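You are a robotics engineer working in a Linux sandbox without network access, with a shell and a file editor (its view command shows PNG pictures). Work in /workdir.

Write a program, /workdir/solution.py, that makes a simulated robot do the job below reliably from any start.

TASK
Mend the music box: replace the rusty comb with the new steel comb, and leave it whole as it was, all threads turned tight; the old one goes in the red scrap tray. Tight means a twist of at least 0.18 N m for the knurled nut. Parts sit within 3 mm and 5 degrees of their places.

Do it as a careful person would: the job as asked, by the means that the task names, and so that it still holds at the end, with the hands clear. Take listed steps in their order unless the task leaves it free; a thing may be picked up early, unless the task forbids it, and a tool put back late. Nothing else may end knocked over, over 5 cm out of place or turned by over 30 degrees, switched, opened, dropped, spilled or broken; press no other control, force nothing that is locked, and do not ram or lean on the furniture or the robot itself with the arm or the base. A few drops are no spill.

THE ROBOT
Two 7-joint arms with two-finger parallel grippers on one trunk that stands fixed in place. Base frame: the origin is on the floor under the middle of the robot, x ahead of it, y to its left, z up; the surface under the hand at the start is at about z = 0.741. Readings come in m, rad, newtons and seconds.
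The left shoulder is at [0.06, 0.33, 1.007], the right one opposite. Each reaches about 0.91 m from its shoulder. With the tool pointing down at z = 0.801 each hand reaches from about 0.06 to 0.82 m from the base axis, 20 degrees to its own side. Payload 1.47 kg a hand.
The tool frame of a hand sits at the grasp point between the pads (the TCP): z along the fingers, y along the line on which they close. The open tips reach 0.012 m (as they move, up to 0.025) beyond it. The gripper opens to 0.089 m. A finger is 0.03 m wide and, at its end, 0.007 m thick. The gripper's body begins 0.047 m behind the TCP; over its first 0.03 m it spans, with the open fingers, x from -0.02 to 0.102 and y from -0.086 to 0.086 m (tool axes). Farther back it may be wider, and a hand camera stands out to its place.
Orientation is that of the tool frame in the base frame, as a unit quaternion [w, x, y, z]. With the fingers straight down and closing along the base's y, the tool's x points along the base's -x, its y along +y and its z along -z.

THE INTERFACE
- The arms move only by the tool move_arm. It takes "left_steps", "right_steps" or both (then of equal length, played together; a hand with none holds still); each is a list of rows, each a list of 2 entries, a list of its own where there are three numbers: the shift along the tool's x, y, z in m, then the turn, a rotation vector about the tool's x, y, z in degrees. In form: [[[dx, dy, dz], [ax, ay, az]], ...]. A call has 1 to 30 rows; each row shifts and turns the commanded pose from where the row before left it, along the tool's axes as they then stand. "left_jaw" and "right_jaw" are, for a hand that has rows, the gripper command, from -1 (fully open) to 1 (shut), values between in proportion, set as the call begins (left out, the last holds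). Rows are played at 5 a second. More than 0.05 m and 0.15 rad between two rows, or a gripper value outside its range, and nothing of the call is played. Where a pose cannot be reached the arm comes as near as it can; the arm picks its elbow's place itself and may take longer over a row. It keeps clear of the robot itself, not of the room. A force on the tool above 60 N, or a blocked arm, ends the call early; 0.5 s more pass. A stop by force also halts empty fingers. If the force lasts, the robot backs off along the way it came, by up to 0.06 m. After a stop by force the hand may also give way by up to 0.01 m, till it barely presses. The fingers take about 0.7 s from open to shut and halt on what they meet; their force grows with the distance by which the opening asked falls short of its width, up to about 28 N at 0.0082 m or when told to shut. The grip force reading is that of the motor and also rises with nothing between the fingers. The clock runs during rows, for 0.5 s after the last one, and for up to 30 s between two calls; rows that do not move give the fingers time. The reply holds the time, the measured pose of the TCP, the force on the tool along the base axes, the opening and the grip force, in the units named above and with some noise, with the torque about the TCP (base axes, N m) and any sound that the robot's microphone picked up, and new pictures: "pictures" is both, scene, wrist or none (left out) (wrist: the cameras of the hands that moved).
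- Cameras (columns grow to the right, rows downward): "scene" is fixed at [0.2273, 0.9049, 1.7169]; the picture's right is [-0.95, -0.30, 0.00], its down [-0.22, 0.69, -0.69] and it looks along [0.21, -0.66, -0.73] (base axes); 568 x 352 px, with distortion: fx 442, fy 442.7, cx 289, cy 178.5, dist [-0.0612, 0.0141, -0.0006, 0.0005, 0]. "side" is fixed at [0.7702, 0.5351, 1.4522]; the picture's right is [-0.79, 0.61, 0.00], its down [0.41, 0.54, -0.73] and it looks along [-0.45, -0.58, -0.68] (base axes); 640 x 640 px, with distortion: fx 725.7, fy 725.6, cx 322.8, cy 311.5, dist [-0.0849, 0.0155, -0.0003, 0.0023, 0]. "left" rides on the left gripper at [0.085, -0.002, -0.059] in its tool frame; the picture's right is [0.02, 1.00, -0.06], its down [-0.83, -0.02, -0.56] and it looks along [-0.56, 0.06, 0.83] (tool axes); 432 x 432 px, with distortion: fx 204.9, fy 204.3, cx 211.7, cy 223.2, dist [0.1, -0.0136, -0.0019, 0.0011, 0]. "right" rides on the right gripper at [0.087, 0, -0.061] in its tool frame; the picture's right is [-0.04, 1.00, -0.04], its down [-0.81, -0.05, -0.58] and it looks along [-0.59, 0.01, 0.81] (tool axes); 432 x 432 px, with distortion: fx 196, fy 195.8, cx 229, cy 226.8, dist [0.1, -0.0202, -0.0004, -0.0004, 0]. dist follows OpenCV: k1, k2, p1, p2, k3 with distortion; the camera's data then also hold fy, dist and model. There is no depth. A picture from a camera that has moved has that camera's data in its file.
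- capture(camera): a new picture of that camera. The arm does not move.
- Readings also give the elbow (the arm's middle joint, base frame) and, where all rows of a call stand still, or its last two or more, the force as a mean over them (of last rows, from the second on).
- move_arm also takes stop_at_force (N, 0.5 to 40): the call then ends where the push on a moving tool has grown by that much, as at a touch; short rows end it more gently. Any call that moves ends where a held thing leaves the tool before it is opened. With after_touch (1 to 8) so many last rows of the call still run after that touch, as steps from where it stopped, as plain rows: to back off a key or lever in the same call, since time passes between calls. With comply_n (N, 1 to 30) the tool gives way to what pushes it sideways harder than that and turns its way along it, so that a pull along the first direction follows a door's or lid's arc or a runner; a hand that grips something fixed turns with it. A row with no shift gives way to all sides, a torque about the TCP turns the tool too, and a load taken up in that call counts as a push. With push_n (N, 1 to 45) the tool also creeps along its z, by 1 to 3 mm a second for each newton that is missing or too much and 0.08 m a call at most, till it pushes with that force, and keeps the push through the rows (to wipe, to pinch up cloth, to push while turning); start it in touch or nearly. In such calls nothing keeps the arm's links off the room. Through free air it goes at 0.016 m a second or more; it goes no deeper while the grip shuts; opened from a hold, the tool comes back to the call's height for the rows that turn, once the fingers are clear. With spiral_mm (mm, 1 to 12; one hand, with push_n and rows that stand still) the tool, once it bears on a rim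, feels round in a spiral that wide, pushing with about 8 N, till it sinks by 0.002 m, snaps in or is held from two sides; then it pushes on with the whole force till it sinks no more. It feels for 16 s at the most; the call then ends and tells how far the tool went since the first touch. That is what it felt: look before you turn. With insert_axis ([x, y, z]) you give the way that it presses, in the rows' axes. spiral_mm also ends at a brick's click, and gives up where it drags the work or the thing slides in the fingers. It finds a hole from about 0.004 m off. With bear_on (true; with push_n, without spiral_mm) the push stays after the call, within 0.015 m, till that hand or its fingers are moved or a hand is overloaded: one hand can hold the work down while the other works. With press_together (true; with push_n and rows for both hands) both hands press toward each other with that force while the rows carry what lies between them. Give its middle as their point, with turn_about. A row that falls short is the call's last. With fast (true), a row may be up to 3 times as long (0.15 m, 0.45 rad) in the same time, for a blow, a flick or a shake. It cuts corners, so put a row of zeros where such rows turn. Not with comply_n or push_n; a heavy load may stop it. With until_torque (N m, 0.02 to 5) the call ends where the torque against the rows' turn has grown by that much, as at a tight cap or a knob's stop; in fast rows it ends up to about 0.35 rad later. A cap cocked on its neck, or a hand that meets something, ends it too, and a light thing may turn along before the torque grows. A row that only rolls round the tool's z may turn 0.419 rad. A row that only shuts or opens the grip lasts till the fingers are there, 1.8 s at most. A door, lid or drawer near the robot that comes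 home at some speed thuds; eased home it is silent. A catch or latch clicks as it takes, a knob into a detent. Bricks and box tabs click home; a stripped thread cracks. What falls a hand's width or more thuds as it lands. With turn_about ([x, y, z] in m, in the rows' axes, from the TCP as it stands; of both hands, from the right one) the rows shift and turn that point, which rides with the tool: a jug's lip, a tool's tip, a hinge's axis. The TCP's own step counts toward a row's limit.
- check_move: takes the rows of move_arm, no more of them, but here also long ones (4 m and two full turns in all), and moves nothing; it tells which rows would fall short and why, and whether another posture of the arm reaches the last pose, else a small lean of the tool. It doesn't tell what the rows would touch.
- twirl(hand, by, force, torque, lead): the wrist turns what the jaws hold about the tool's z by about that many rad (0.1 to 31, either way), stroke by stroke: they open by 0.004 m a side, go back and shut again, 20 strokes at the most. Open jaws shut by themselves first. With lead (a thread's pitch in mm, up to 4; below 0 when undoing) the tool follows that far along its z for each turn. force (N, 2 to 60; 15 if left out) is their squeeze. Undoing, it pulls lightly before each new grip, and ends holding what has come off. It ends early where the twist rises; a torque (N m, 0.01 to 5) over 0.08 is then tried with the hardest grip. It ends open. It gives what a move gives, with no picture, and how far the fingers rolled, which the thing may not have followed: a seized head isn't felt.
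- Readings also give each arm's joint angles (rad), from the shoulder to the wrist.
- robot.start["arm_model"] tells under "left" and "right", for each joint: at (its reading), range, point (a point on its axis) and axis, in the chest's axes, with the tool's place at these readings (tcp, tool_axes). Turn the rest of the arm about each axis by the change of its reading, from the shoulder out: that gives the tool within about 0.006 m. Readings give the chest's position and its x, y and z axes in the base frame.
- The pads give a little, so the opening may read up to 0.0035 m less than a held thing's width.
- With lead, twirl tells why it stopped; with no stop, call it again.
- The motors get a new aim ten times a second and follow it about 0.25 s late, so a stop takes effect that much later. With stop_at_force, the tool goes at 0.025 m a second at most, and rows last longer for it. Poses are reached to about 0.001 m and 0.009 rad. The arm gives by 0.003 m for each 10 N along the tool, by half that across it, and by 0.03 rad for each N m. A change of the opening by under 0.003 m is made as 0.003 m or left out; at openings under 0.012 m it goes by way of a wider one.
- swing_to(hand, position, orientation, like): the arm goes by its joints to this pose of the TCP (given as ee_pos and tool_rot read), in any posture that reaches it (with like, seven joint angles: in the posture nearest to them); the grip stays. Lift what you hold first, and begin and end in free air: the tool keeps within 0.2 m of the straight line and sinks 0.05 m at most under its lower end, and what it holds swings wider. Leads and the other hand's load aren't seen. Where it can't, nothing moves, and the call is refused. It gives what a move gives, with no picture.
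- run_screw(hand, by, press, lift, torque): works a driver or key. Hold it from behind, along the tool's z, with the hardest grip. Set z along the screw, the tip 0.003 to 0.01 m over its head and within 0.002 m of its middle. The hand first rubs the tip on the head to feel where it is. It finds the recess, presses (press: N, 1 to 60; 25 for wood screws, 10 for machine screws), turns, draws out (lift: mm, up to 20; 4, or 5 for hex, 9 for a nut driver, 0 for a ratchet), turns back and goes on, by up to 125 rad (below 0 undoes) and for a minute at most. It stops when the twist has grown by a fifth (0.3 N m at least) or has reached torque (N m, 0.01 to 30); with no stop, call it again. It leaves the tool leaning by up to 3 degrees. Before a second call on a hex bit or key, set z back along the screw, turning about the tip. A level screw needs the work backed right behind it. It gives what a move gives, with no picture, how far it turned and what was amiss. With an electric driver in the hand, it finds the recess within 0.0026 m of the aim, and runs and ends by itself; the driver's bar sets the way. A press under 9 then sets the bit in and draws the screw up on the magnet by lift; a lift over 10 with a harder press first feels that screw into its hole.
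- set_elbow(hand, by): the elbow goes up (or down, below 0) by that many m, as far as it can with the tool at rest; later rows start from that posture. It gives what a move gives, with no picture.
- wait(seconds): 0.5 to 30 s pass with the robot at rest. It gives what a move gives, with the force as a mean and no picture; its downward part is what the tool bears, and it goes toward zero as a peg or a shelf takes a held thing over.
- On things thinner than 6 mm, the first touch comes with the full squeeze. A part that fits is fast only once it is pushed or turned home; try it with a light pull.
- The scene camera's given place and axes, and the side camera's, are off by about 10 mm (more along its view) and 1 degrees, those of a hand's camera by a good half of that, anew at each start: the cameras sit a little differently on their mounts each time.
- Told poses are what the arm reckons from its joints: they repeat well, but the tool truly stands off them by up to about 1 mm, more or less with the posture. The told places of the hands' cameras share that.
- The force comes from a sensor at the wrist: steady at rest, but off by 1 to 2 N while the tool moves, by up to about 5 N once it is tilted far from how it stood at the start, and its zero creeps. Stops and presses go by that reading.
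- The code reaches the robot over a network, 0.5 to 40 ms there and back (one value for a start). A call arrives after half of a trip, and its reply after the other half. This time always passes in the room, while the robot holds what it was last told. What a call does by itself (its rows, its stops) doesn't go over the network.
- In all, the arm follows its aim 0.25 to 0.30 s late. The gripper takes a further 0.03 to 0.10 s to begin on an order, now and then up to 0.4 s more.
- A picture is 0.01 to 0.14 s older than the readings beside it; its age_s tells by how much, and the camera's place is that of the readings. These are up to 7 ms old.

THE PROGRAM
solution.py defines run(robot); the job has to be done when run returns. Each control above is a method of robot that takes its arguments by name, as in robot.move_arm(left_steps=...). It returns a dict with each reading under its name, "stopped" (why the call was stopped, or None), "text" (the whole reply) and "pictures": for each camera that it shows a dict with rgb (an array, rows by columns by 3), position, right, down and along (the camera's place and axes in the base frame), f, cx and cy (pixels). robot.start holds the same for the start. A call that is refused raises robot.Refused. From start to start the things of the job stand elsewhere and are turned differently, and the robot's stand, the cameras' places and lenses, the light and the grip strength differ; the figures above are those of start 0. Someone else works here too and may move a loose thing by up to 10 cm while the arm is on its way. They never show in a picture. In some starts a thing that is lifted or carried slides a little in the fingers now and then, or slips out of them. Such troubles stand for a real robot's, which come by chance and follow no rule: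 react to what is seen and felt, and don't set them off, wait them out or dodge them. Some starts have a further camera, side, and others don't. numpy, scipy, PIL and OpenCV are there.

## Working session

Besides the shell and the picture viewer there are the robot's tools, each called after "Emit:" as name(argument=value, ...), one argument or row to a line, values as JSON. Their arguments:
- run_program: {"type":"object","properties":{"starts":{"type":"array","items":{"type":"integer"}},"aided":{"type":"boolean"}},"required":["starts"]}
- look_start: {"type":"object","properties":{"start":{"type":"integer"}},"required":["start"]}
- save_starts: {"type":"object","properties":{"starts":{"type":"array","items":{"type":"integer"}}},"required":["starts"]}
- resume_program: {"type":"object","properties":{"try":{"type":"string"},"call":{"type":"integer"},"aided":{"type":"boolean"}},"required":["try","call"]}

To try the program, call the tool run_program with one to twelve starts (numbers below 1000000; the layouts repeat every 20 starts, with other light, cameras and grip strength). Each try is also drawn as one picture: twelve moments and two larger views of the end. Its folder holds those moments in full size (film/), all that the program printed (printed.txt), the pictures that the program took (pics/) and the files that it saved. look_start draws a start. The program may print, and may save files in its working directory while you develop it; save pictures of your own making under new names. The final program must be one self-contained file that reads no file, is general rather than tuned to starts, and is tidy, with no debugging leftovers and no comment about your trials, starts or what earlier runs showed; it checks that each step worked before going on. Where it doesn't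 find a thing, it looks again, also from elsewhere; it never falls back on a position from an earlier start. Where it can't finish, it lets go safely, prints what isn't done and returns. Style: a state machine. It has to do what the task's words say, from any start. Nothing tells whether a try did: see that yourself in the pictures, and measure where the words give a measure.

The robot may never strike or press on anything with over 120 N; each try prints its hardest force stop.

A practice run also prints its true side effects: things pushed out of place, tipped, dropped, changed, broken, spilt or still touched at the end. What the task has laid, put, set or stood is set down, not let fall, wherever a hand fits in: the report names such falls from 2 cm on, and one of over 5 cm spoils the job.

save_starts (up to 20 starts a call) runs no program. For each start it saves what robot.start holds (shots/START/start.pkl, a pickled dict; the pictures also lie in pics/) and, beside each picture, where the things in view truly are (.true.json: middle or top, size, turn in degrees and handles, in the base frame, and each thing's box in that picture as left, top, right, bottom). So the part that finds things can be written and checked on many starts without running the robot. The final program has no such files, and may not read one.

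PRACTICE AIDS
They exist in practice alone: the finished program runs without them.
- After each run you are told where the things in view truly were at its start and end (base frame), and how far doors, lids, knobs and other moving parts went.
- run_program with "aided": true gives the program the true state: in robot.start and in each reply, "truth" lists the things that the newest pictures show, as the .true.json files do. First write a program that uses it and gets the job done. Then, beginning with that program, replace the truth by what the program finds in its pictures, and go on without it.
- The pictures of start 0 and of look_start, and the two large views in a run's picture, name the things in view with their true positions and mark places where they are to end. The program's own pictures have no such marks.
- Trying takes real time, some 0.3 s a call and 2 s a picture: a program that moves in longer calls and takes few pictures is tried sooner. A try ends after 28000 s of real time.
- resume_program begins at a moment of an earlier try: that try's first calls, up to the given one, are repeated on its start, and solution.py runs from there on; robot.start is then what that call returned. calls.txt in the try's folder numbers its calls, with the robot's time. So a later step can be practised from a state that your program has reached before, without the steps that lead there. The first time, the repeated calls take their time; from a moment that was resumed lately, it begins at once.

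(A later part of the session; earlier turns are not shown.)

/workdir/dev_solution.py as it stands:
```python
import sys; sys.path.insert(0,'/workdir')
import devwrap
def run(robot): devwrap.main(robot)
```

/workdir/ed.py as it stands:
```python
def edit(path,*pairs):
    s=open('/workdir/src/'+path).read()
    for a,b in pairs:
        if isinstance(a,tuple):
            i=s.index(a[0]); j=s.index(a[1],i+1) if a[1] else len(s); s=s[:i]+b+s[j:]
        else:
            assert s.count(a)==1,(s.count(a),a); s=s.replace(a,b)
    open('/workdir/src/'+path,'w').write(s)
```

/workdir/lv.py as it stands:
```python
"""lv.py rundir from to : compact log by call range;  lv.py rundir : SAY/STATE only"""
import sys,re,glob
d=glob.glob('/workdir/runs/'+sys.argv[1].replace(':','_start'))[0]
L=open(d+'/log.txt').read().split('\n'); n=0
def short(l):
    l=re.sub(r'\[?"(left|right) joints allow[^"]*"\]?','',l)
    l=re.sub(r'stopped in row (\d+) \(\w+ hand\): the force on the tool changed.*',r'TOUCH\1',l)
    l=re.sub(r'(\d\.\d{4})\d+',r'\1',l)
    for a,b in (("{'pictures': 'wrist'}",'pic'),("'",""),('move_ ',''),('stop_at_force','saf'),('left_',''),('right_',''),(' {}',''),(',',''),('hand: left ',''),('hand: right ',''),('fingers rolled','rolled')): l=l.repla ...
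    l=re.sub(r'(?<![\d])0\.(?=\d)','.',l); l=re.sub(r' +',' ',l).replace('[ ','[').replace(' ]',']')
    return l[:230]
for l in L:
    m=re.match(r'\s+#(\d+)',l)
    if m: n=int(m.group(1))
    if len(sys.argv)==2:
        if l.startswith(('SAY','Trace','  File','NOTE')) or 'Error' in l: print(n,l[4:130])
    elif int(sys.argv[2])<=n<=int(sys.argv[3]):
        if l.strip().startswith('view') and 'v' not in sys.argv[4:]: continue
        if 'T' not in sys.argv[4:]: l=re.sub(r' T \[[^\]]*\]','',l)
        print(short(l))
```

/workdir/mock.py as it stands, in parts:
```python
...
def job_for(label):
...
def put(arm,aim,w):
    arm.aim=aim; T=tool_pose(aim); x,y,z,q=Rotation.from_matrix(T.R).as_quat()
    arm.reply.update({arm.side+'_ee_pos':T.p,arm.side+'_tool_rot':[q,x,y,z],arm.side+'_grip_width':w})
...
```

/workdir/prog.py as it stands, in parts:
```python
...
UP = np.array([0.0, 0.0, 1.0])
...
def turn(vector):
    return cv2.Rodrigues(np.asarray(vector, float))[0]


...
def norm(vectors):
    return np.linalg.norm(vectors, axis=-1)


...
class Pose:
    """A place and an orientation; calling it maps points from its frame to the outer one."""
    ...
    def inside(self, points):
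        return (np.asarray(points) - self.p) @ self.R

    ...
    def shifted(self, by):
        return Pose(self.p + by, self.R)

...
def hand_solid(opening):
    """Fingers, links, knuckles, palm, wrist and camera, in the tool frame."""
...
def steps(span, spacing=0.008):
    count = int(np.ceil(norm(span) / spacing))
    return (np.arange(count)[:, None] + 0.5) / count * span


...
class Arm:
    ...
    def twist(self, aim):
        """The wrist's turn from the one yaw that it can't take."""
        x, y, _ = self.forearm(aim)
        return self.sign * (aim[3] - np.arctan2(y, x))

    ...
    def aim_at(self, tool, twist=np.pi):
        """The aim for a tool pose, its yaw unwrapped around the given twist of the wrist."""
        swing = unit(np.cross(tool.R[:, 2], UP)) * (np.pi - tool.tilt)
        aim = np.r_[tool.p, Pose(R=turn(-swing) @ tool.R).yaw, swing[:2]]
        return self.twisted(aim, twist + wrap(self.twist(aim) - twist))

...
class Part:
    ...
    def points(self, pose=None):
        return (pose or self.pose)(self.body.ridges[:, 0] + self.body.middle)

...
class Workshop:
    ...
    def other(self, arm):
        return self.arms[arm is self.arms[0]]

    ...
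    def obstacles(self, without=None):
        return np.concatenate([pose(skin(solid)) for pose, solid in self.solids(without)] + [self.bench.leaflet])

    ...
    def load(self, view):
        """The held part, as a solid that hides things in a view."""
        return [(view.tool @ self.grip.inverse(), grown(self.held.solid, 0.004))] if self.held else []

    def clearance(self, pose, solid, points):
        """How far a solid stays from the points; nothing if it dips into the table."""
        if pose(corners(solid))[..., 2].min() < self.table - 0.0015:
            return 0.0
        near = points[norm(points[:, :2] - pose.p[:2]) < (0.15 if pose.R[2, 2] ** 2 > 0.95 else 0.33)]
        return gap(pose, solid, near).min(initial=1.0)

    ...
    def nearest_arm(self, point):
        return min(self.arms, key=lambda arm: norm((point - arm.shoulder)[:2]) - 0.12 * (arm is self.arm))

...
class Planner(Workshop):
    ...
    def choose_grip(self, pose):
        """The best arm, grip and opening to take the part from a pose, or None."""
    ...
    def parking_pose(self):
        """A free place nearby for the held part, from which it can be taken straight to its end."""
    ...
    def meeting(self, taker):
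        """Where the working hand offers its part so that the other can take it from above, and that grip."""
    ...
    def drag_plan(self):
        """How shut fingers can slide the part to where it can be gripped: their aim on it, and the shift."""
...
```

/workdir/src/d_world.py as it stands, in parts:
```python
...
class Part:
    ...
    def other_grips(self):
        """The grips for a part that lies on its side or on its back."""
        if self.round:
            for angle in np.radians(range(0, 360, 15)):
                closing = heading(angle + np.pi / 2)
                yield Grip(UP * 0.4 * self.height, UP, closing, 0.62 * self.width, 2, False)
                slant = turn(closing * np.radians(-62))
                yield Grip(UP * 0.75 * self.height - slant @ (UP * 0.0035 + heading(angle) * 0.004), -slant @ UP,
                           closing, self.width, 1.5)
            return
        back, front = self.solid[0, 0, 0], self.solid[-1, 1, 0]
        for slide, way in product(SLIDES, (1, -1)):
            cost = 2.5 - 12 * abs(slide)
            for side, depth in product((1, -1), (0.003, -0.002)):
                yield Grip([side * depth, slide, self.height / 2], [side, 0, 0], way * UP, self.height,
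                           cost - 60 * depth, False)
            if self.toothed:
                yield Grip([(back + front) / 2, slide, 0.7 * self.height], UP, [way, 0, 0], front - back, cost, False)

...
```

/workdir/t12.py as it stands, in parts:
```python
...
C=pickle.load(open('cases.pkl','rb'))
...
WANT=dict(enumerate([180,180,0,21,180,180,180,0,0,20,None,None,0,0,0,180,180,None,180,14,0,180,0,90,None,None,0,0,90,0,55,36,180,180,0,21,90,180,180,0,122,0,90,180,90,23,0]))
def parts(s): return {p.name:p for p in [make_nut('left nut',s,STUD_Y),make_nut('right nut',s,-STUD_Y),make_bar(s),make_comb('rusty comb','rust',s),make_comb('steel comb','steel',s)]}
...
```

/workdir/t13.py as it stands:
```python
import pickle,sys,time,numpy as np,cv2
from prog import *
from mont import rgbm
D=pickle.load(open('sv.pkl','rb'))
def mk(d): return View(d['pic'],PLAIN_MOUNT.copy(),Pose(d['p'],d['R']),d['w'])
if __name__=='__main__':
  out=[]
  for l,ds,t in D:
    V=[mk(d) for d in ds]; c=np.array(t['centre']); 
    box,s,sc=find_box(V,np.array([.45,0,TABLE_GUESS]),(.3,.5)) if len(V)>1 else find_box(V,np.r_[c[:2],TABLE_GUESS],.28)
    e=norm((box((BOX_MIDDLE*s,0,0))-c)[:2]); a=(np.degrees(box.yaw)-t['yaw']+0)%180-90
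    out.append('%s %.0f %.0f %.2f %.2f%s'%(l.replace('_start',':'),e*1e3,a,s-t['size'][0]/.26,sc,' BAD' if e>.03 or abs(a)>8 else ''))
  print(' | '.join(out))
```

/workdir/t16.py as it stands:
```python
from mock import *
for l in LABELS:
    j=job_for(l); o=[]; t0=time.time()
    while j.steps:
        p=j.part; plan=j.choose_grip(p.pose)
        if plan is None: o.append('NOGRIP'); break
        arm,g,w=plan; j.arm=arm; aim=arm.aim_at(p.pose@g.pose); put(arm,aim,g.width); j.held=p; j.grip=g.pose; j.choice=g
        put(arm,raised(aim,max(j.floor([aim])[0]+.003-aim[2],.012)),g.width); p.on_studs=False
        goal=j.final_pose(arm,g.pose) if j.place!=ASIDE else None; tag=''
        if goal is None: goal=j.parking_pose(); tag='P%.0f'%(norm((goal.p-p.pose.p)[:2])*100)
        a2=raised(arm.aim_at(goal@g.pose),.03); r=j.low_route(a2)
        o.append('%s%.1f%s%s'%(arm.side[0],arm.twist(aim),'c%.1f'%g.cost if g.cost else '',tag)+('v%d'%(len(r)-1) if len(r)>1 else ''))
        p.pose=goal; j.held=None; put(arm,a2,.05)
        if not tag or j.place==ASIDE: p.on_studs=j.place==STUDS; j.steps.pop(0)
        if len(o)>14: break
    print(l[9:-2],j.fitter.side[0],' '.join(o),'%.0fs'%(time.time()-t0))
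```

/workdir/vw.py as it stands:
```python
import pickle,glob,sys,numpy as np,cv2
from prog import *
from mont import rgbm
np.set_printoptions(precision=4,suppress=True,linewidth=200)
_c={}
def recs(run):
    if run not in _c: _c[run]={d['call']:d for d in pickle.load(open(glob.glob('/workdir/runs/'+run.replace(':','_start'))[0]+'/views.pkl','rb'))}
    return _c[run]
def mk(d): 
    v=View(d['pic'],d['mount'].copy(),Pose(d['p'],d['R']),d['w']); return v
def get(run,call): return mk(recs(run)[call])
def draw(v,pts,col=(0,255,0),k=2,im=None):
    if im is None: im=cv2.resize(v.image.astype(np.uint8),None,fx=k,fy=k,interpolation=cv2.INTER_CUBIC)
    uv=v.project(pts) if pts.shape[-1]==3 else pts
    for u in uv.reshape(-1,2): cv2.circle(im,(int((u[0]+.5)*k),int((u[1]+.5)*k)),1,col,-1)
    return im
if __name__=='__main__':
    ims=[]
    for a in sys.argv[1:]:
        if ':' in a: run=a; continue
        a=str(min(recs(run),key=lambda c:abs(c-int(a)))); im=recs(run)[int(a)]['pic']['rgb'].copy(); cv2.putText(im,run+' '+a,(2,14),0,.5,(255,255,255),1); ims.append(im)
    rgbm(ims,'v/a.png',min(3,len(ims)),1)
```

```bash
cd /workdir && cat cases.py t12.py
```

```text
import pickle,glob,re,numpy as np,cv2
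def load():
    cases=[]
    for s in (1,2,3,4,5,8,9,13,14,17):
        d=f'runs/012_start{s}'
        R=pickle.load(open(d+'/views.pkl','rb'))
        L=open(d+'/log.txt').read().split('\n'); n=0; trips=[]; drop=None
        for l in L:
            m=re.match(r'\s+#(\d+)',l)
            if m: n=int(m.group(1))
            if l.startswith('NOTE drop'): drop=(l[10:l.index(' [')],eval(l[l.index('['):l.index(']')+1]),n)
            if l.strip().startswith('calib'):
                m=re.match(r'\s+calib \[([^\]]*)\] (\S+) s (\S+) e (\S+)',l)
                box=(np.array(m[1].split(),float),np.radians(float(m[2])),float(m[3]))
                vs=[r for r in R if r['call']<=n][-6:]
                if float(m[4])<0.55: continue
                if trips and trips[-1][0]['call']==vs[0]['call']: trips.pop()
                trips.append(vs)
                if drop: cases.append(dict(start=s,name=drop[0],at=drop[1],call=drop[2],views=vs,prev=trips[-2],first=trips[0],box=box)); drop=None
    return cases
if __name__=='__main__':
    c=load(); pickle.dump(c,open('cases.pkl','wb')); print(len(c))
    from mont import rgbm
    for name,f in (('clamp bar','a'),('comb','b')):
        ims=[]
        for k,x in enumerate(c):
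            if name in x['name']:
                im=x['views'][2]['pic']['rgb'][20:300,70:370].copy(); cv2.putText(im,'%d s%d'%(k,x['start']),(2,14),0,.5,(255,255,255),1); ims.append(im)
        rgbm(ims,f'v/{f}.png',5,1)
from vw import *
import time
C=pickle.load(open('cases.pkl','rb'))
import os
WANT=dict(enumerate([180,180,0,21,180,180,180,0,0,20,None,None,0,0,0,180,180,None,180,14,0,180,0,90,None,None,0,0,90,0,55,36,180,180,0,21,90,180,180,0,122,0,90,180,90,23,0]))
def parts(s): return {p.name:p for p in [make_nut('left nut',s,STUD_Y),make_nut('right nut',s,-STUD_Y),make_bar(s),make_comb('rusty comb','rust',s),make_comb('steel comb','steel',s)]}
def one(k):
    c=C[k]; box=Pose.level(*c['box'][:2]); s=c['box'][2]; P=parts(s); names=list(P); part=P[c['name']]; i=names.index(c['name'])
    standing=[(box,BOX_SOLID*s)]+[(box@P[n].seat,P[n].solid) for n in names[i+1:4]]
    if i<4: unknown=[(box@part.seat,grown(part.solid,0.002))]
    else:
        g=[r for r in recs('012:%d'%c['start']).values() if r['held']=='steel comb'][0]
        unknown=[(Pose(np.r_[g['p'][:2],box.p[2]],g['R']@DOWN),blocks((-.065,.065,-.05,.05,0,.015)))]
    t=time.time()
    ch=[Change(mk(a),mk(dict(b,mount=a['mount'])),box.p[2]+0.03,standing,unknown) for a,b in zip(c['views'][1:],c['prev'][1:])]
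    def sunk(p): return (p[...,2]<box.p[2]-0.002)|(gap(box,grown(BOX_SOLID[:2]*s,-0.004),p)==0)
    seeds=changed_places(ch,box.p,0.35,sunk); t1=time.time()
    h=Hunt(part.body,ch,seeds,sunk)
    mid=h.pose(part.body.middle)
    key={'clamp bar':'brass clamp bar','left nut':'knurled nut','right nut':'knurled nut'}.get(c['name'],c['name'])
    T=[x for x in c['views'][0]['truth'] or [] if x['name']==key]; T=min(T,key=lambda x:norm(x['centre']-mid)) if T else None
    want=WANT.get(k); tl=np.degrees(h.pose.tilt)
    if 'bar' in c['name']: tl=min(tl,180-tl)
    if os.environ.get('Q'):
        print('%d:%s%.2f'%(k,'none/' if want is None else '' if abs(tl-want)<6 else 'BAD%.0f/'%tl,h.edges),end=' ',flush=True)
    else: print(k,c['name'][:7],'%.0f+%.0fs'%(t1-t,time.time()-t1),len(seeds),(box.inside(mid)*1e3).round(),'tilt %.0f c %.2f e %.2f'%(np.degrees(h.pose.tilt),h.cover,h.edges),T and (((mid-T['centre'])*1e3).round().tolist(),T['tilt']),flush=True)
    ims=[]
    for x in (2,4):
        v=mk(c['views'][x]); r=part.body.ridges; pts=h.pose(r[:,0]+part.body.middle); vis=(((r[:,2:]@h.pose.R.T)*(v.camera().p-pts)[:,None]).sum(-1)>0).any(1)
        im=draw(v,pts[vis]); im=cv2.getRectSubPix(im,(230,230),tuple(map(float,np.clip(v.project(mid)*2,0,860)))); cv2.putText(im,str(k),(2,14),0,.5,(255,255,255),1); ims.append(im)
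    return ims
if __name__=='__main__':
    from multiprocessing import Pool
    ks=list(map(int,sys.argv[1:])) or range(len(C))
    with Pool(2) as p: R=p.map(one,ks,1)
    pickle.dump(dict(zip(ks,R)),open('v/ims.pkl','wb'))
    rgbm(sum(R,[]),'v/a.png',6,1)
```

```bash
cd /workdir && sed -i 's/Hunt(part.body,ch,seeds,sunk)/Hunt(part.body,ch,seeds,[],sunk); pickle.dump((box.inverse()@h.pose).__dict__,open(f"v\/pose{k}.pkl","wb"))/' t12.py && OMP_NUM_THREADS=1 Q=1 python3 t12.py; cat > t17.py <<'E'
from mock import *
from t12 import C,WANT
def setup(k):
    c=C[k]; j=job_for('012_start%d.0'%c['start']); names=[p.name for p in j.parts]; i=names.index(c['name'])
    for p in j.parts[:min(i,4)]: p.pose=None; p.on_studs=False
    p=j.parts[i]; d=pickle.load(open(f'v/pose{k}.pkl','rb')); p.pose=j.box@Pose(d['p'],d['R']); p.on_studs=False; p.fallen=True
    if p.pose.tilt>np.pi/2 and i==2: p.pose=p.pose@Pose(UP*p.height,turn([0,np.pi,0]))
    sinking = p.points()[:, 2].min() - j.table
    if sinking < 0.003: p.pose = p.pose.shifted(-UP * sinking)
    j.steps=j.steps[i:]
    return j,p
def plan(j,p):
    t=time.time(); o=''
    try:
        pl=j.choose_grip(p.pose)
        if pl is None:
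            j.arm=j.nearest_arm(p.middle); aim,shift=j.drag_plan(); o='DRAG %s '%(shift@j.box.R*1e3).round()[:2]; p.pose=p.pose.shifted(shift); pl=j.choose_grip(p.pose)
        if pl:
            arm,g,w=pl; aim=arm.aim_at(p.pose@g.pose); o+='%s c%.2f w%.0f lean%.0f room%.0f'%(arm.side[0],g.cost,g.width*1e3,np.degrees(norm(aim[4:])),1e3*j.clearance(p.pose@g.pose,hand_solid(w),j.obstacles(p)))
            j.arm=arm; put(arm,aim,g.width); j.held=p; j.grip=g.pose; j.choice=g
            if not g.upright:
                pose,g2=j.meeting(j.other(arm)); a1=arm.aim_at(pose@g.pose); a2=j.other(arm).aim_at(pose@g2.pose)
                o+=' MEET c%.2f leans %.0f %.0f tw %.1f %.1f'%(g2.cost,np.degrees(norm(a1[4:])),np.degrees(norm(a2[4:])),arm.twist(a1),j.other(arm).twist(a2))
            else:
                goal=j.parking_pose(); o+=' park %.0f'%(norm(goal.p-p.pose.p)*100)
    except GiveUp as e: o+=' GIVEUP '+str(e)
    return o+' %.0fs'%(time.time()-t)
if __name__=='__main__':
  for k in list(map(int,sys.argv[1:])) or range(len(C)):
    if WANT[k] is None: continue
    j,p=setup(k)
    print(k,p.name[:7],(j.box.inside(p.middle)*1e3).round().astype(int),'t%.0f'%np.degrees(p.pose.tilt),plan(j,p),flush=True)
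E
echo; python3 t17.py
```

```text
1:0.17 0:0.14 2:0.49 3:0.25 4:0.43 5:0.30 6:0.28 7:0.45 8:0.23 9:0.42 10:none/0.11 11:none/0.10 12:0.38 13:0.16 14:0.53 15:BAD171/0.16 16:0.16 17:none/0.11 18:0.39 19:0.54 21:0.16 20:0.17 22:0.34 23:0.28 24:none/0.13 25:none/0.07 26:0.13 27:0.13 28:BAD180/0.09 29:0.53 30:0.42 31:0.46 32:0.17 33:0.16 34:0.58 35:0.28 36:0.32 37:0.15 38:0.19 39:0.47 40:0.35 41:BAD14/0.58 42:0.07 43:0.15 44:0.40 45:0.33 46:0.46 
0 left nu [ 2 96 44] t180 l c2.00 w16 lean0 room11 MEET c0.34 leans 90 90 tw 2.6 3.1 1s
1 right n [-82 -71   8] t180 l c2.00 w16 lean0 room10 MEET c0.34 leans 90 90 tw 2.6 3.1 1s
2 clamp b [-64 145   4] t0 l c0.48 w18 lean0 room11 park 8 0s
3 rusty c [  19 -159   26] t21 l c0.00 w18 lean21 room18 park 34 0s
4 steel c [-136   23    6] t180 l c2.06 w50 lean0 room34 MEET c0.00 leans 90 90 tw 2.9 2.9 0s
5 left nu [-81  37   8] t180 l c2.00 w15 lean0 room13 MEET c0.32 leans 90 90 tw 2.9 3.1 1s
6 right n [-96  19   8] t180 l c2.00 w15 lean0 room25 MEET c0.32 leans 90 90 tw 2.9 3.1 1s
7 clamp b [-128  -16    4] t0 l c0.00 w17 lean0 room68 park 4 0s
8 rusty c [ -66 -156    6] t0 r c0.00 w17 lean0 room8 park 7 0s
9 steel c [ 17 154  23] t19 l c0.00 w17 lean19 room18 park 4 0s
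12 clamp b [-26 205   5] t0 l c0.00 w19 lean0 room37 park 1 0s
13 rusty c [   7 -202    6] t0 r c0.00 w19 lean0 room34 park 10 1s
14 steel c [-150    3    6] t0 l c0.00 w19 lean0 room71 park 5 0s
15 left nu [-61 -35  10] t171 DRAG [-20.   2.] l c2.00 w17 lean9 room8 MEET c0.35 leans 90 90 tw 2.6 3.4 2s
16 right n [-12 -79  45] t180 l c2.00 w17 lean0 room12 MEET c0.35 leans 90 90 tw 2.9 3.4 1s
18 rusty c [-100   -3    6] t180 l c2.06 w52 lean0 room16 MEET c0.00 leans 90 90 tw 2.4 2.3 0s
19 steel c [-100   61   12] t12 l c0.00 w19 lean12 room41 park 36 0s
20 left nu [  6 178   8] t0 l c0.00 w28 lean0 room13 park 8 0s
21 right n [-150  -51    8] t180 r c2.00 w17 lean0 room8 MEET c0.36 leans 90 90 tw 2.3 3.1 1s
22 clamp b [ -65 -138    5] t0 l c0.74 w19 lean0 room9 park 10 0s
23 rusty c [ 17 -65  63] t90 l c1.88 w13 lean0 room8 MEET c0.15 leans 47 47 tw 3.1 3.1 0s
26 right n [ -1 -12  84] t0 l c0.00 w27 lean0 room9 park 23 0s
27 left nu [-21  90  44] t0 l c0.00 w28 lean0 room5 park 9 0s
28 right n [-145   19    9] t180 l c2.00 w17 lean0 room58 MEET c0.36 leans 90 90 tw 3.4 3.6 1s
29 clamp b [-95  27   5] t0 l c0.00 w19 lean0 room13 park 0 0s
30 rusty c [-52 -18  25] t51 DRAG [-100.   -0.] l c2.18 w13 lean39 room14 MEET c0.00 leans 47 47 tw 3.1 3.1 6s
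31 steel c [-63  20  21] t34 l c0.15 w19 lean34 room14 park 3 0s
32 left nu [-139   76    8] t180 l c2.00 w16 lean0 room47 MEET c0.33 leans 90 90 tw 2.9 3.1 1s
33 right n [  3 -80  44] t180 l c2.00 w16 lean0 room8 MEET c0.33 leans 90 90 tw 2.6 3.1 1s
34 clamp b [-128   51    4] t0 l c0.00 w18 lean0 room43 park 7 0s
35 rusty c [  14 -159   26] t22 r c0.00 w18 lean22 room16 park 5 0s
36 steel c [15 63 62] t88 l c1.88 w12 lean2 room6 MEET c0.14 leans 47 47 tw 3.1 3.1 0s
37 left nu [  1 170   8] t180 l c2.00 w17 lean0 room9 MEET c0.35 leans 90 90 tw 2.9 2.3 1s
38 right n [ 25 -87  45] t180 l c2.00 w17 lean0 room2 MEET c0.35 leans 90 90 tw 2.9 2.6 1s
39 clamp b [-114  -38    5] t0 l c0.00 w19 lean0 room32 park 33 0s
40 rusty c [ 32 -28  56] t122 DRAG [ -4. -90.] r c1.88 w12 lean32 room19 MEET c0.15 leans 79 79 tw 3.1 3.1 3s
41 steel c [-95  65  13] t14 l c0.00 w19 lean14 room36 park 17 0s
42 left nu [-212  194   13] t90 DRAG [-10.  17.] l c1.50 w28 lean28 room3 GIVEUP there is no room for the left nut 13s
43 right n [18 81 46] t180 l c2.00 w17 lean0 room1 MEET c0.36 leans 90 90 tw 3.4 3.7 1s
44 clamp b [-115    9   10] t90 l c1.88 w10 lean0 room53 MEET c0.11 leans 47 47 tw 3.1 3.1 0s
45 rusty c [ 35 -27  54] t21 DRAG [-30.   4.]  3s
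46 steel c [-41 170   6] t0 l c0.00 w19 lean0 room14 park 5 0s
```

```bash
cd /workdir && python3 - <<'E'
from ed import edit
edit('d_world.py',('np.radians(-62)','np.radians(62)'))
E
python3 build.py; python3 t17.py 42; cp dev_solution.py solution.py
```

```text
42 left nu [-212  194   13] t90 DRAG [-29.   7.] l c1.50 w28 lean28 room6 park 30 4s
```

Emit:
run_program(
  starts=[10,15,22,23,4,5,17,16],
  aided=true,
)

```text
start 10: the program ran to its end; ended at 1318 s after 343 calls; force stops 0; side effects: none; picture: runs/016_start10/film.png
truly, at the start (base frame, m): cylinder music box middle [0.562, -0.005, 0.775], turned -88.0 degrees; steel comb middle [0.606, 0.284, 0.739], turned -92.0 degrees; brass clamp bar middle [0.533, -0.006, 0.801], turned -88.0 degrees; knurled nut middle [0.532, 0.027, 0.813], turned -1.0 degrees; knurled nut middle [0.535, -0.039, 0.813], turned -88.0 degrees; rusty comb middle [0.549, -0.006, 0.79], turned -88.0 degrees; red scrap tray top [0.521, -0.295, 0.737], turned -84.0 degrees; red scrap tray middle [0.521, -0.295, 0.745], turned -84.0 degrees; round polish tin middle [0.783, -0.437, 0.748], turned -153.0 degrees; leaflet middle [0.853, 0.025, 0.869], turned -91.0 degrees
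truly, at the end (base frame, m): cylinder music box middle [0.562, -0.004, 0.775], turned -88.0 degrees; steel comb middle [0.55, -0.005, 0.79], turned -88.0 degrees; brass clamp bar middle [0.533, -0.005, 0.801], turned -88.0 degrees; knurled nut middle [0.532, 0.028, 0.813], turned -42.0 degrees; knurled nut middle [0.534, -0.038, 0.813], turned 56.0 degrees; rusty comb middle [0.528, -0.295, 0.743], turned -85.0 degrees; red scrap tray top [0.521, -0.295, 0.737], turned -84.0 degrees; red scrap tray middle [0.521, -0.295, 0.745], turned -84.0 degrees
The music box is mended.

start 15: the program ran to its end; ended at 1526 s after 368 calls; force stops 0; side effects: none; picture: runs/016_start15/film.png
truly, at the start (base frame, m): cylinder music box middle [0.464, -0.072, 0.776], turned -114.0 degrees; steel comb middle [0.563, 0.163, 0.74], turned 88.0 degrees; brass clamp bar middle [0.438, -0.06, 0.8], turned -114.0 degrees; knurled nut middle [0.452, -0.031, 0.812], turned -114.0 degrees; knurled nut middle [0.425, -0.089, 0.813], turned 3.0 degrees; rusty comb middle [0.452, -0.066, 0.79], turned -114.0 degrees; red scrap tray top [0.424, -0.332, 0.738], turned -91.0 degrees; red scrap tray middle [0.424, -0.332, 0.745], turned -91.0 degrees; leaflet middle [0.758, -0.108, 0.877], turned -105.0 degrees
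truly, at the end (base frame, m): cylinder music box middle [0.464, -0.071, 0.776], turned -115.0 degrees; steel comb middle [0.453, -0.065, 0.79], turned -114.0 degrees; brass clamp bar middle [0.439, -0.06, 0.8], turned -115.0 degrees; knurled nut middle [0.452, -0.03, 0.812], turned -59.0 degrees; knurled nut middle [0.425, -0.088, 0.812], turned -43.0 degrees; rusty comb middle [0.431, -0.333, 0.744], turned -92.0 degrees; red scrap tray top [0.424, -0.332, 0.738], turned -91.0 degrees; red scrap tray middle [0.424, -0.332, 0.745], turned -91.0 degrees
The music box is mended.

start 22: the program ran to its end; ended at 2148 s after 487 calls; force stops 0; side effects: none; picture: runs/016_start22/film.png
truly, at the start (base frame, m): cylinder music box middle [0.547, -0.005, 0.789], turned -60.0 degrees; steel comb middle [0.526, 0.273, 0.753], turned 34.0 degrees; brass clamp bar middle [0.522, -0.019, 0.813], turned -60.0 degrees; knurled nut middle [0.507, 0.009, 0.825], turned 150.0 degrees; knurled nut middle [0.538, -0.047, 0.825], turned -60.0 degrees; rusty comb middle [0.536, -0.011, 0.803], turned -60.0 degrees; red scrap tray top [0.586, -0.297, 0.751], turned -71.0 degrees; leaflet middle [0.785, 0.054, 0.89], turned -82.0 degrees; red scrap tray middle [0.586, -0.297, 0.758], turned -71.0 degrees
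truly, at the end (base frame, m): cylinder music box middle [0.541, -0.004, 0.789], turned -63.0 degrees; steel comb middle [0.53, -0.01, 0.803], turned -63.0 degrees; brass clamp bar middle [0.516, -0.017, 0.813], turned -63.0 degrees; knurled nut middle [0.501, 0.012, 0.825], turned 4.0 degrees; knurled nut middle [0.53, -0.045, 0.825], turned 59.0 degrees; rusty comb middle [0.593, -0.295, 0.757], turned -71.0 degrees; red scrap tray top [0.586, -0.297, 0.751], turned -71.0 degrees; red scrap tray middle [0.586, -0.297, 0.758], turned -71.0 degrees
unscrew: the right nut didn't come off|lift: the right nut sticks|The music box is mended.

start 23: the program ran to its end; ended at 1565 s after 422 calls; force stops 0; side effects: none; picture: runs/016_start23/film.png
truly, at the start (base frame, m): cylinder music box middle [0.485, 0.035, 0.791], turned -88.0 degrees; steel comb middle [0.565, 0.326, 0.751], turned -80.0 degrees; brass clamp bar middle [0.452, 0.033, 0.819], turned -88.0 degrees; knurled nut middle [0.451, 0.07, 0.833], turned 161.0 degrees; knurled nut middle [0.454, -0.003, 0.833], turned -88.0 degrees; rusty comb middle [0.47, 0.034, 0.808], turned -88.0 degrees; red scrap tray top [0.418, -0.309, 0.748], turned -83.0 degrees; red scrap tray middle [0.418, -0.309, 0.755], turned -83.0 degrees; leaflet middle [0.73, -0.026, 0.876], turned -93.0 degrees
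truly, at the end (base frame, m): cylinder music box middle [0.484, 0.035, 0.791], turned -88.0 degrees; steel comb middle [0.47, 0.034, 0.808], turned -88.0 degrees; brass clamp bar middle [0.451, 0.034, 0.819], turned -88.0 degrees; knurled nut middle [0.453, -0.003, 0.833], turned -145.0 degrees; knurled nut middle [0.451, 0.07, 0.833], turned 58.0 degrees; rusty comb middle [0.423, -0.308, 0.755], turned -83.0 degrees; red scrap tray top [0.418, -0.309, 0.748], turned -83.0 degrees; red scrap tray middle [0.418, -0.309, 0.755], turned -83.0 degrees
eft hand): the held thing left the tool; the|locate: the left nut isn't where it was|locate: the right nut isn't where it was|The music box is mended.

start 4: the program ran to its end; ended at 1610 s after 436 calls; force stops 0; side effects: none; picture: runs/016_start4/film.png
truly, at the start (base frame, m): cylinder music box middle [0.395, 0.055, 0.782], turned -57.0 degrees; steel comb middle [0.409, 0.325, 0.743], turned 84.0 degrees; brass clamp bar middle [0.369, 0.038, 0.808], turned -57.0 degrees; knurled nut middle [0.35, 0.067, 0.822], turned -179.0 degrees; knurled nut middle [0.388, 0.008, 0.821], turned -57.0 degrees; rusty comb middle [0.383, 0.047, 0.798], turned -57.0 degrees; red scrap tray top [0.432, -0.21, 0.741], turned -104.0 degrees; leaflet middle [0.678, 0.174, 0.872], turned -94.0 degrees; red scrap tray middle [0.432, -0.21, 0.747], turned -104.0 degrees
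truly, at the end (base frame, m): cylinder music box middle [0.393, 0.055, 0.782], turned -57.0 degrees; steel comb middle [0.382, 0.047, 0.798], turned -57.0 degrees; brass clamp bar middle [0.368, 0.038, 0.808], turned 122.0 degrees; knurled nut middle [0.348, 0.068, 0.821], turned 177.0 degrees; knurled nut middle [0.386, 0.009, 0.821], turned 66.0 degrees; rusty comb middle [0.438, -0.212, 0.747], turned -104.0 degrees; red scrap tray top [0.432, -0.21, 0.741], turned -104.0 degrees; red scrap tray middle [0.432, -0.21, 0.747], turned -104.0 degrees; grooved post middle [0.311, -0.726, 0.781], turned -134.0 degrees; grooved post middle [0.485, -0.69, 0.781], turned -138.0 degrees
n row 4 (left hand): the held thing left the tool; the|lift: stopped in row 5 (left hand): the held thing left the tool; the |The music box is mended.

start 5: the program ran to its end; ended at 1492 s after 371 calls; force stops 0; side effects: none; picture: runs/016_start5/film.png
truly, at the start (base frame, m): cylinder music box middle [0.417, -0.021, 0.783], turned -25.0 degrees; steel comb middle [0.462, 0.202, 0.743], turned 179.0 degrees; brass clamp bar middle [0.404, -0.05, 0.811], turned -25.0 degrees; knurled nut middle [0.372, -0.035, 0.824], turned -25.0 degrees; knurled nut middle [0.437, -0.065, 0.824], turned -25.0 degrees; rusty comb middle [0.411, -0.035, 0.799], turned -25.0 degrees; red scrap tray top [0.452, -0.303, 0.741], turned -95.0 degrees; red scrap tray middle [0.452, -0.303, 0.748], turned -95.0 degrees; leaflet middle [0.684, 0.052, 0.86], turned -89.0 degrees
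truly, at the end (base frame, m): cylinder music box middle [0.417, -0.022, 0.783], turned -25.0 degrees; steel comb middle [0.411, -0.035, 0.799], turned -26.0 degrees; brass clamp bar middle [0.403, -0.051, 0.81], turned -26.0 degrees; knurled nut middle [0.371, -0.035, 0.824], turned -42.0 degrees; knurled nut middle [0.436, -0.066, 0.824], turned 168.0 degrees; rusty comb middle [0.457, -0.302, 0.747], turned -95.0 degrees; red scrap tray top [0.452, -0.303, 0.741], turned -95.0 degrees; red scrap tray middle [0.452, -0.303, 0.748], turned -95.0 degrees
The music box is mended.

start 17: the program ran to its end; ended at 791 s after 162 calls; force stops 0; side effects: none; picture: runs/016_start17/film.png
truly, at the start (base frame, m): cylinder music box middle [0.549, -0.006, 0.788], turned -103.0 degrees; steel comb middle [0.418, 0.234, 0.748], turned 173.0 degrees; brass clamp bar middle [0.518, 0.001, 0.815], turned -103.0 degrees; knurled nut middle [0.526, 0.036, 0.828], turned -103.0 degrees; knurled nut middle [0.51, -0.034, 0.828], turned -103.0 degrees; rusty comb middle [0.535, -0.002, 0.804], turned -103.0 degrees; red scrap tray top [0.567, -0.266, 0.746], turned -74.0 degrees; red scrap tray middle [0.567, -0.266, 0.752], turned -74.0 degrees
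truly, at the end (base frame, m): cylinder music box middle [0.548, -0.005, 0.788], turned -102.0 degrees; steel comb middle [0.418, 0.234, 0.748], turned 173.0 degrees; brass clamp bar middle [0.517, 0.002, 0.815], turned -103.0 degrees; knurled nut middle [0.565, 0.185, 0.75], turned 87.0 degrees; knurled nut middle [0.51, -0.033, 0.828], turned -179.0 degrees; rusty comb middle [0.534, -0.002, 0.804], turned -102.0 degrees; red scrap tray top [0.567, -0.266, 0.746], turned -74.0 degrees; red scrap tray middle [0.567, -0.266, 0.752], turned -74.0 degrees
unscrew: the right nut didn't come off|the right nut can't be reached|Not done: right nut aside, clamp bar aside, rusty comb into the tray,

start 16: the program ran to its end; ended at 1267 s after 360 calls; force stops 0; side effects: none; picture: runs/016_start16/film.png
truly, at the start (base frame, m): cylinder music box middle [0.592, 0.078, 0.794], turned -89.0 degrees; steel comb middle [0.652, 0.294, 0.754], turned 50.0 degrees; brass clamp bar middle [0.56, 0.077, 0.822], turned -89.0 degrees; knurled nut middle [0.56, 0.114, 0.836], turned -22.0 degrees; knurled nut middle [0.561, 0.041, 0.836], turned -31.0 degrees; rusty comb middle [0.577, 0.078, 0.811], turned -89.0 degrees; red scrap tray top [0.511, -0.26, 0.752], turned -82.0 degrees; red scrap tray middle [0.511, -0.26, 0.76], turned -82.0 degrees
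truly, at the end (base frame, m): cylinder music box middle [0.592, 0.078, 0.794], turned -89.0 degrees; steel comb middle [0.576, 0.079, 0.811], turned -89.0 degrees; brass clamp bar middle [0.561, 0.077, 0.822], turned -90.0 degrees; knurled nut middle [0.56, 0.114, 0.835], turned -73.0 degrees; knurled nut middle [0.56, 0.042, 0.835], turned -75.0 degrees; rusty comb middle [0.516, -0.26, 0.759], turned -82.0 degrees; red scrap tray top [0.511, -0.26, 0.752], turned -82.0 degrees; red scrap tray middle [0.511, -0.26, 0.76], turned -82.0 degrees; grooved post middle [0.369, -0.782, 0.791], turned -95.0 degrees
grasp: the steel comb isn't between the fingers|The music box is mended.
```

```bash
cd /workdir && for s in 17 22 23 4 16; do echo == $s; python3 lv.py 016:$s | grep -v 'rise\|aside$\|studs$\|tray$'; done
```

```text
== 17
103 unscrew: the right nut didn't come off
119  hunt 6 [ 0.5094 -0.033   0.8275] box [  0. -36.  85.] tilt 0 c 0.00 e 0.08
125  hunt 12 [ 0.509  -0.0328  0.827 ] box [ -0. -36.  85.] tilt 0 c 0.00 e 0.07
127  hunt 1 [ 0.3827 -0.0113  0.819 ] box [-128.  -42.   77.] tilt 90 c 1.21 e 0.12
129  hunt 1 [ 0.405  -0.13    0.8601] box [ -81. -153.  118.] tilt 109 c 1.13 e 0.07
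131  hunt 1 [ 0.3239 -0.0001  0.7984] box [-188.  -44.   56.] tilt 131 c 1.32 e 0.12
133  hunt 1 [0.6141 0.1332 0.7635] box [ 67. 149.  21.] tilt 129 c 1.14 e 0.11
151  hunt 1 [ 0.3781 -0.1575  0.8197] box [-102. -185.   77.] tilt 60 c 0.60 e 0.20
153  hunt 1 [ 0.723  -0.1244  0.8151] box [228. -79.  73.] tilt 123 c 1.28 e 0.16
159  hunt 6 [ 0.7698 -0.0228  0.7887] box [252.  30.  47.] tilt 168 c 1.20 e 0.07
159 the right nut can't be reached
159 Not done: right nut aside, clamp bar aside, rusty comb into the tray, steel comb onto the studs, clamp bar onto the studs, lef
== 22
125 unscrew: the right nut didn't come off
141  hunt 6 [ 0.5366 -0.0463  0.8248] box [ -1. -31.  77.] tilt 13 c 0.00 e 0.18
147  hunt 12 [ 0.5367 -0.0467  0.8247] box [ -1. -32.  77.] tilt 14 c 0.00 e 0.17
168 lift: the right nut sticks
184  hunt 6 [ 0.5285 -0.0452  0.8244] box [ -1. -31.  77.] tilt 17 c 0.02 e 0.14
190  hunt 12 [ 0.5306 -0.0456  0.8241] box [  1. -32.  76.] tilt 0 c 0.01 e 0.13
487 The music box is mended.
== 23
121 carry: stopped in row 6 (left hand): the held thing left the tool; the commanded pose is now the measured one
136  hunt 6 [0.3038 0.0742 0.7486] box [-147.   44.    4.] tilt 180 c 0.68 e 0.44
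142  hunt 12 [0.3039 0.0731 0.7501] box [-147.   43.    5.] tilt 178 c 0.75 e 0.42
314 locate: the left nut isn't where it was
378 locate: the right nut isn't where it was
384  hunt 1 [0.2186 0.0486 0.8063] box [-233.   21.   61.] tilt 127 c 0.60 e 0.25
422 The music box is mended.
== 4
258 carry: stopped in row 4 (left hand): the held thing left the tool; the commanded pose is now the measured one
273  hunt 6 [0.3154 0.2237 0.7401] box [ 57. 185.   3.] tilt 180 c 0.09 e 0.30
279  hunt 12 [0.3143 0.2238 0.7399] box [ 56. 185.   3.] tilt 180 c 0.63 e 0.38
289 lift: stopped in row 5 (left hand): the held thing left the tool; the commanded pose is now the measured one
304  hunt 6 [0.3154 0.2223 0.7398] box [ 56. 184.   3.] tilt 180 c 0.11 e 0.30
310  hunt 12 [0.3151 0.2226 0.7398] box [ 56. 184.   3.] tilt 0 c 0.63 e 0.39
371  grope True 1
436 The music box is mended.
== 16
187 grasp: the steel comb isn't between the fingers
360 The music box is mended.
```

```bash
cd /workdir && python3 lv.py 016:17 76 103 | cut -c1-200; echo; python3 lv.py 016:22 92 125 | grep -v ' n[34] ' | cut -c1-200
```

```text
 #76 310.7 l n1 p [.51 -.0333 .8937] F [.1 .2 .1] w .0414 j [.5 .4 .2 -1.1] 
 #77 313.6 l n12 {saf: 5} p [.5094 -.0327 .8494] F [-.2 .0 .0] w .0414 j [.5 .5 .2 -1.] 
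STATE unscrew call 77 t 313.6 [([.565 .185 .75] 87.0 0) ([.51 -.033 .828] -103.0 0)] grip [-.2 -.1 31.5]
 #78 356.2 twirl l n0 {by: -5 force: 20 lead: -1.1} p [.5098 -.0332 .8535] F [.1 .07 .0] w .0414 j [.7 .5 -0. .5] it turns too hard or the strokes slip at about .72 N m [rolled: -4.416 strokes: 6]
 #79 357.9 l n4 {jaw: 1.0} p [.5097 -.0332 .8536] F [-.03 .22 .15] w .0274 j [.7 .5 -0. .5] 
 #80 359.0 l n3 p [.5097 -.0332 .8535] F [-.02 .22 .22] w .0274 j [.7 .5 -0. .5] 
 #81 360.7 l n7 {saf: 7} p [.5097 -.0332 .8535] F [-.2 .2 .1] w .0274 j [.7 .5 -0. .5] TOUCH6
 #82 361.4 l n1 p [.5097 -.0332 .8535] F [-.12 .3 .07] w .0274 j [.7 .5 -0. .5] 
 #83 362.7 l n3 {jaw: .0711} p [.5097 -.0332 .8535] F [.02 .23 .01] w .0414 j [.7 .5 -0. .5] 
 #84 420.1 twirl l n0 {by: -10 force: 20 lead: -1.1} p [.5102 -.0334 .8539] F [-.06 .11 .24] w .0414 j [.5 .5 .2 -.9] it turns too hard or the strokes slip at about .57 N m [rolled: -3.997 strokes: 7]
 #85 421.7 l n4 {jaw: 1.0} p [.5102 -.0334 .8539] F [-.04 .08 .55] w .0274 j [.5 .5 .2 -.9] 
 #86 422.8 l n3 p [.5102 -.0334 .8539] F [-.06 .1 .71] w .0274 j [.5 .5 .2 -.9] 
 #87 424.3 l n7 {saf: 7} p [.5102 -.0334 .8539] F [-.9 1.0 .8] w .0274 j [.5 .5 .3 -.9] TOUCH5
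 #88 425.0 l n1 p [.5102 -.0334 .8539] F [-.23 .28 .5] w .0274 j [.5 .5 .3 -.9] 
 #89 426.5 l n3 {jaw: .0711} p [.5102 -.0334 .8539] F [-.06 .1 .24] w .0414 j [.5 .5 .3 -.9] 
 #90 473.0 twirl l n0 {by: -10 force: 20 lead: -1.1} p [.5102 -.0334 .8554] F [-.08 .12 .29] w .0414 j [.9 .5 -.3 2.6] [rolled: -10.001 strokes: 5]
 #91 539.0 twirl l n0 {by: -10 force: 20 lead: -1.1} p [.5096 -.0327 .8574] F [.1 .06 .34] w .0411 j [.5 .5 .2 .1] [rolled: -10.001 strokes: 6]
 #92 540.8 l n4 {jaw: 1.0} p [.5096 -.0327 .8574] F [.12 .08 .4] w .0274 j [.5 .5 .2 .1] 
 #93 541.9 l n3 p [.5096 -.0327 .8574] F [.09 .09 .41] w .0274 j [.5 .5 .2 .1] 
 #94 543.5 l n7 {saf: 7} p [.5096 -.0327 .8574] F [.1 .2 .5] w .0274 j [.5 .5 .2 .1] TOUCH6
 #95 544.3 l n1 p [.5095 -.0327 .8574] F [-.04 .2 .38] w .0274 j [.5 .5 .2 .1] 
 #96 545.6 l n3 {jaw: .0711} p [.5095 -.0327 .8574] F [.1 .06 .34] w .0411 j [.5 .5 .2 .1] 
 #97 584.8 twirl l n0 {by: -5 force: 20 lead: -1.1} p [.5094 -.0332 .8581] F [.24 .02 .33] w .0411 j [.7 .5 -.1 1.9] [rolled: -4.992 strokes: 5]
 #98 586.3 l n4 {jaw: 1.0} p [.5093 -.0332 .8581] F [.0 .03 .74] w .0274 j [.7 .5 -.1 1.9] 
 #99 587.4 l n3 p [.5093 -.0332 .8581] F [-.07 -.02 .83] w .0274 j [.7 .5 -.1 1.9] 
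 #100 589.0 l n7 {saf: 7} p [.5093 -.0332 .8582] F [-.8 .6 .8] w .0274 j [.7 .5 -.1 1.9] TOUCH5
 #101 589.7 l n1 p [.5093 -.0332 .8582] F [-1.3 .8 1.2] w .0274 j [.7 .5 -.1 1.9] 
 #102 591.0 l n3 {jaw: .0711} p [.5093 -.0331 .8581] F [.09 .06 .22] w .0411 j [.7 .5 -.1 1.8] 
 #103 629.8 twirl l n0 {by: -5 force: 20 lead: -1.1} p [.5105 -.0346 .8611] F [.26 -.14 .62] w .0 j [.7 .5 0. .1] the grip shut on nothing [rolled: -4.538 strokes: 3]
SAY unscrew: the right nut didnt come off
STATE recover call 103 t 629.8 [([.565 .185 .75] 87.0 0) ([.51 -.033 .828] -179.0 0)] grip [-.2 -.1 31.5]

 #93 510.0 twirl l n0 {by: -10 force: 20 lead: -1.1} p [.5379 -.0466 .8511] F [.46 -.63 .36] w .0375 j [.6 .6 .1 .4] [rolled: -6.859 strokes: 9]
 #94 568.3 twirl l n0 {by: -10 force: 20 lead: -1.1} p [.5366 -.0469 .8527] F [.41 -.57 .89] w .0375 j [.6 .6 0. 1.] [rolled: -10.001 strokes: 6]
 #95 603.8 twirl l n0 {by: -10 force: 20 lead: -1.1} p [.5376 -.0465 .8528] F [.15 -.6 .99] w .0368 j [.4 .6 .3 -.2] it turns too hard or the strokes slip at about .46 N m [rolled: -2.723 strokes: 5]
 #98 608.1 l n7 {saf: 7} p [.5376 -.0465 .8528] F [.0 -.7 1.0] w .0237 j [.4 .6 .3 -.2] TOUCH6
 #99 608.9 l n1 p [.5376 -.0465 .8528] F [-.02 -.36 1.05] w .0237 j [.4 .6 .3 -.2] 
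 #101 655.5 twirl l n0 {by: -5 force: 20 lead: -1.1} p [.537 -.047 .8533] F [.14 -.91 .75] w .0361 j [.7 .6 -.1 1.4] it turns too hard or the strokes slip at about .52 N m [rolled: -4.154 strokes: 6]
 #104 659.8 l n7 {saf: 7} p [.537 -.047 .8534] F [-.4 -.4 .7] w .0244 j [.7 .6 -.1 1.4] TOUCH5
 #105 660.5 l n1 p [.537 -.047 .8534] F [-1.4 .3 1.5] w .0244 j [.7 .6 -.1 1.4] 
 #107 707.1 twirl l n0 {by: -5 force: 20 lead: -1.1} p [.5374 -.0469 .8538] F [.09 -.79 .83] w .0363 j [.8 .6 -.2 2.1] it turns too hard or the strokes slip at about .35 N m [rolled: -3.211 strokes: 6
 #110 711.3 l n7 {saf: 7} p [.5377 -.0468 .854] F [1.3 -1.6 .6] w .0244 j [.8 .6 -.2 2.1] TOUCH5
 #111 712.1 l n1 p [.5377 -.0468 .854] F [.5 -1.0 .7] w .0244 j [.8 .6 -.2 2.1] 
 #113 754.1 twirl l n0 {by: -5 force: 20 lead: -1.1} p [.538 -.0462 .8545] F [-.09 -.73 .47] w .0368 j [.6 .6 .1 .9] [rolled: -4.992 strokes: 4]
 #116 758.5 l n7 {saf: 7} p [.538 -.0462 .8545] F [-.7 -.6 .5] w .0239 j [.6 .6 .1 .9] TOUCH5
 #117 759.3 l n1 p [.538 -.0462 .8545] F [-.35 -.72 .6] w .0239 j [.6 .6 .1 .9] 
 #119 791.6 twirl l n0 {by: -5 force: 20 lead: -1.1} p [.537 -.0457 .8545] F [-.04 -.85 .4] w .0363 j [.9 .6 -.3 2.6] [rolled: -4.992 strokes: 4]
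 #122 796.0 l n7 {saf: 7} p [.537 -.0457 .8545] F [-.6 -.7 .3] w .0244 j [.9 .6 -.3 2.6] TOUCH6
 #123 796.8 l n1 p [.537 -.0457 .8545] F [-.1 -.78 .47] w .0244 j [.9 .6 -.3 2.6] 
 #125 835.5 twirl l n0 {by: -5 force: 20 lead: -1.1} p [.5394 -.0452 .8572] F [.49 -.97 2.22] w .0 j [.5 .6 .2 .2] the grip shut on nothing [rolled: -3.665 strokes: 3]
SAY unscrew: the right nut didnt come off
STATE recover call 125 t 835.5 [([.46 .154 .755] -63.0 0) ([.538 -.047 .825] -87.0 0)] grip [.5 -.2 30.]
```

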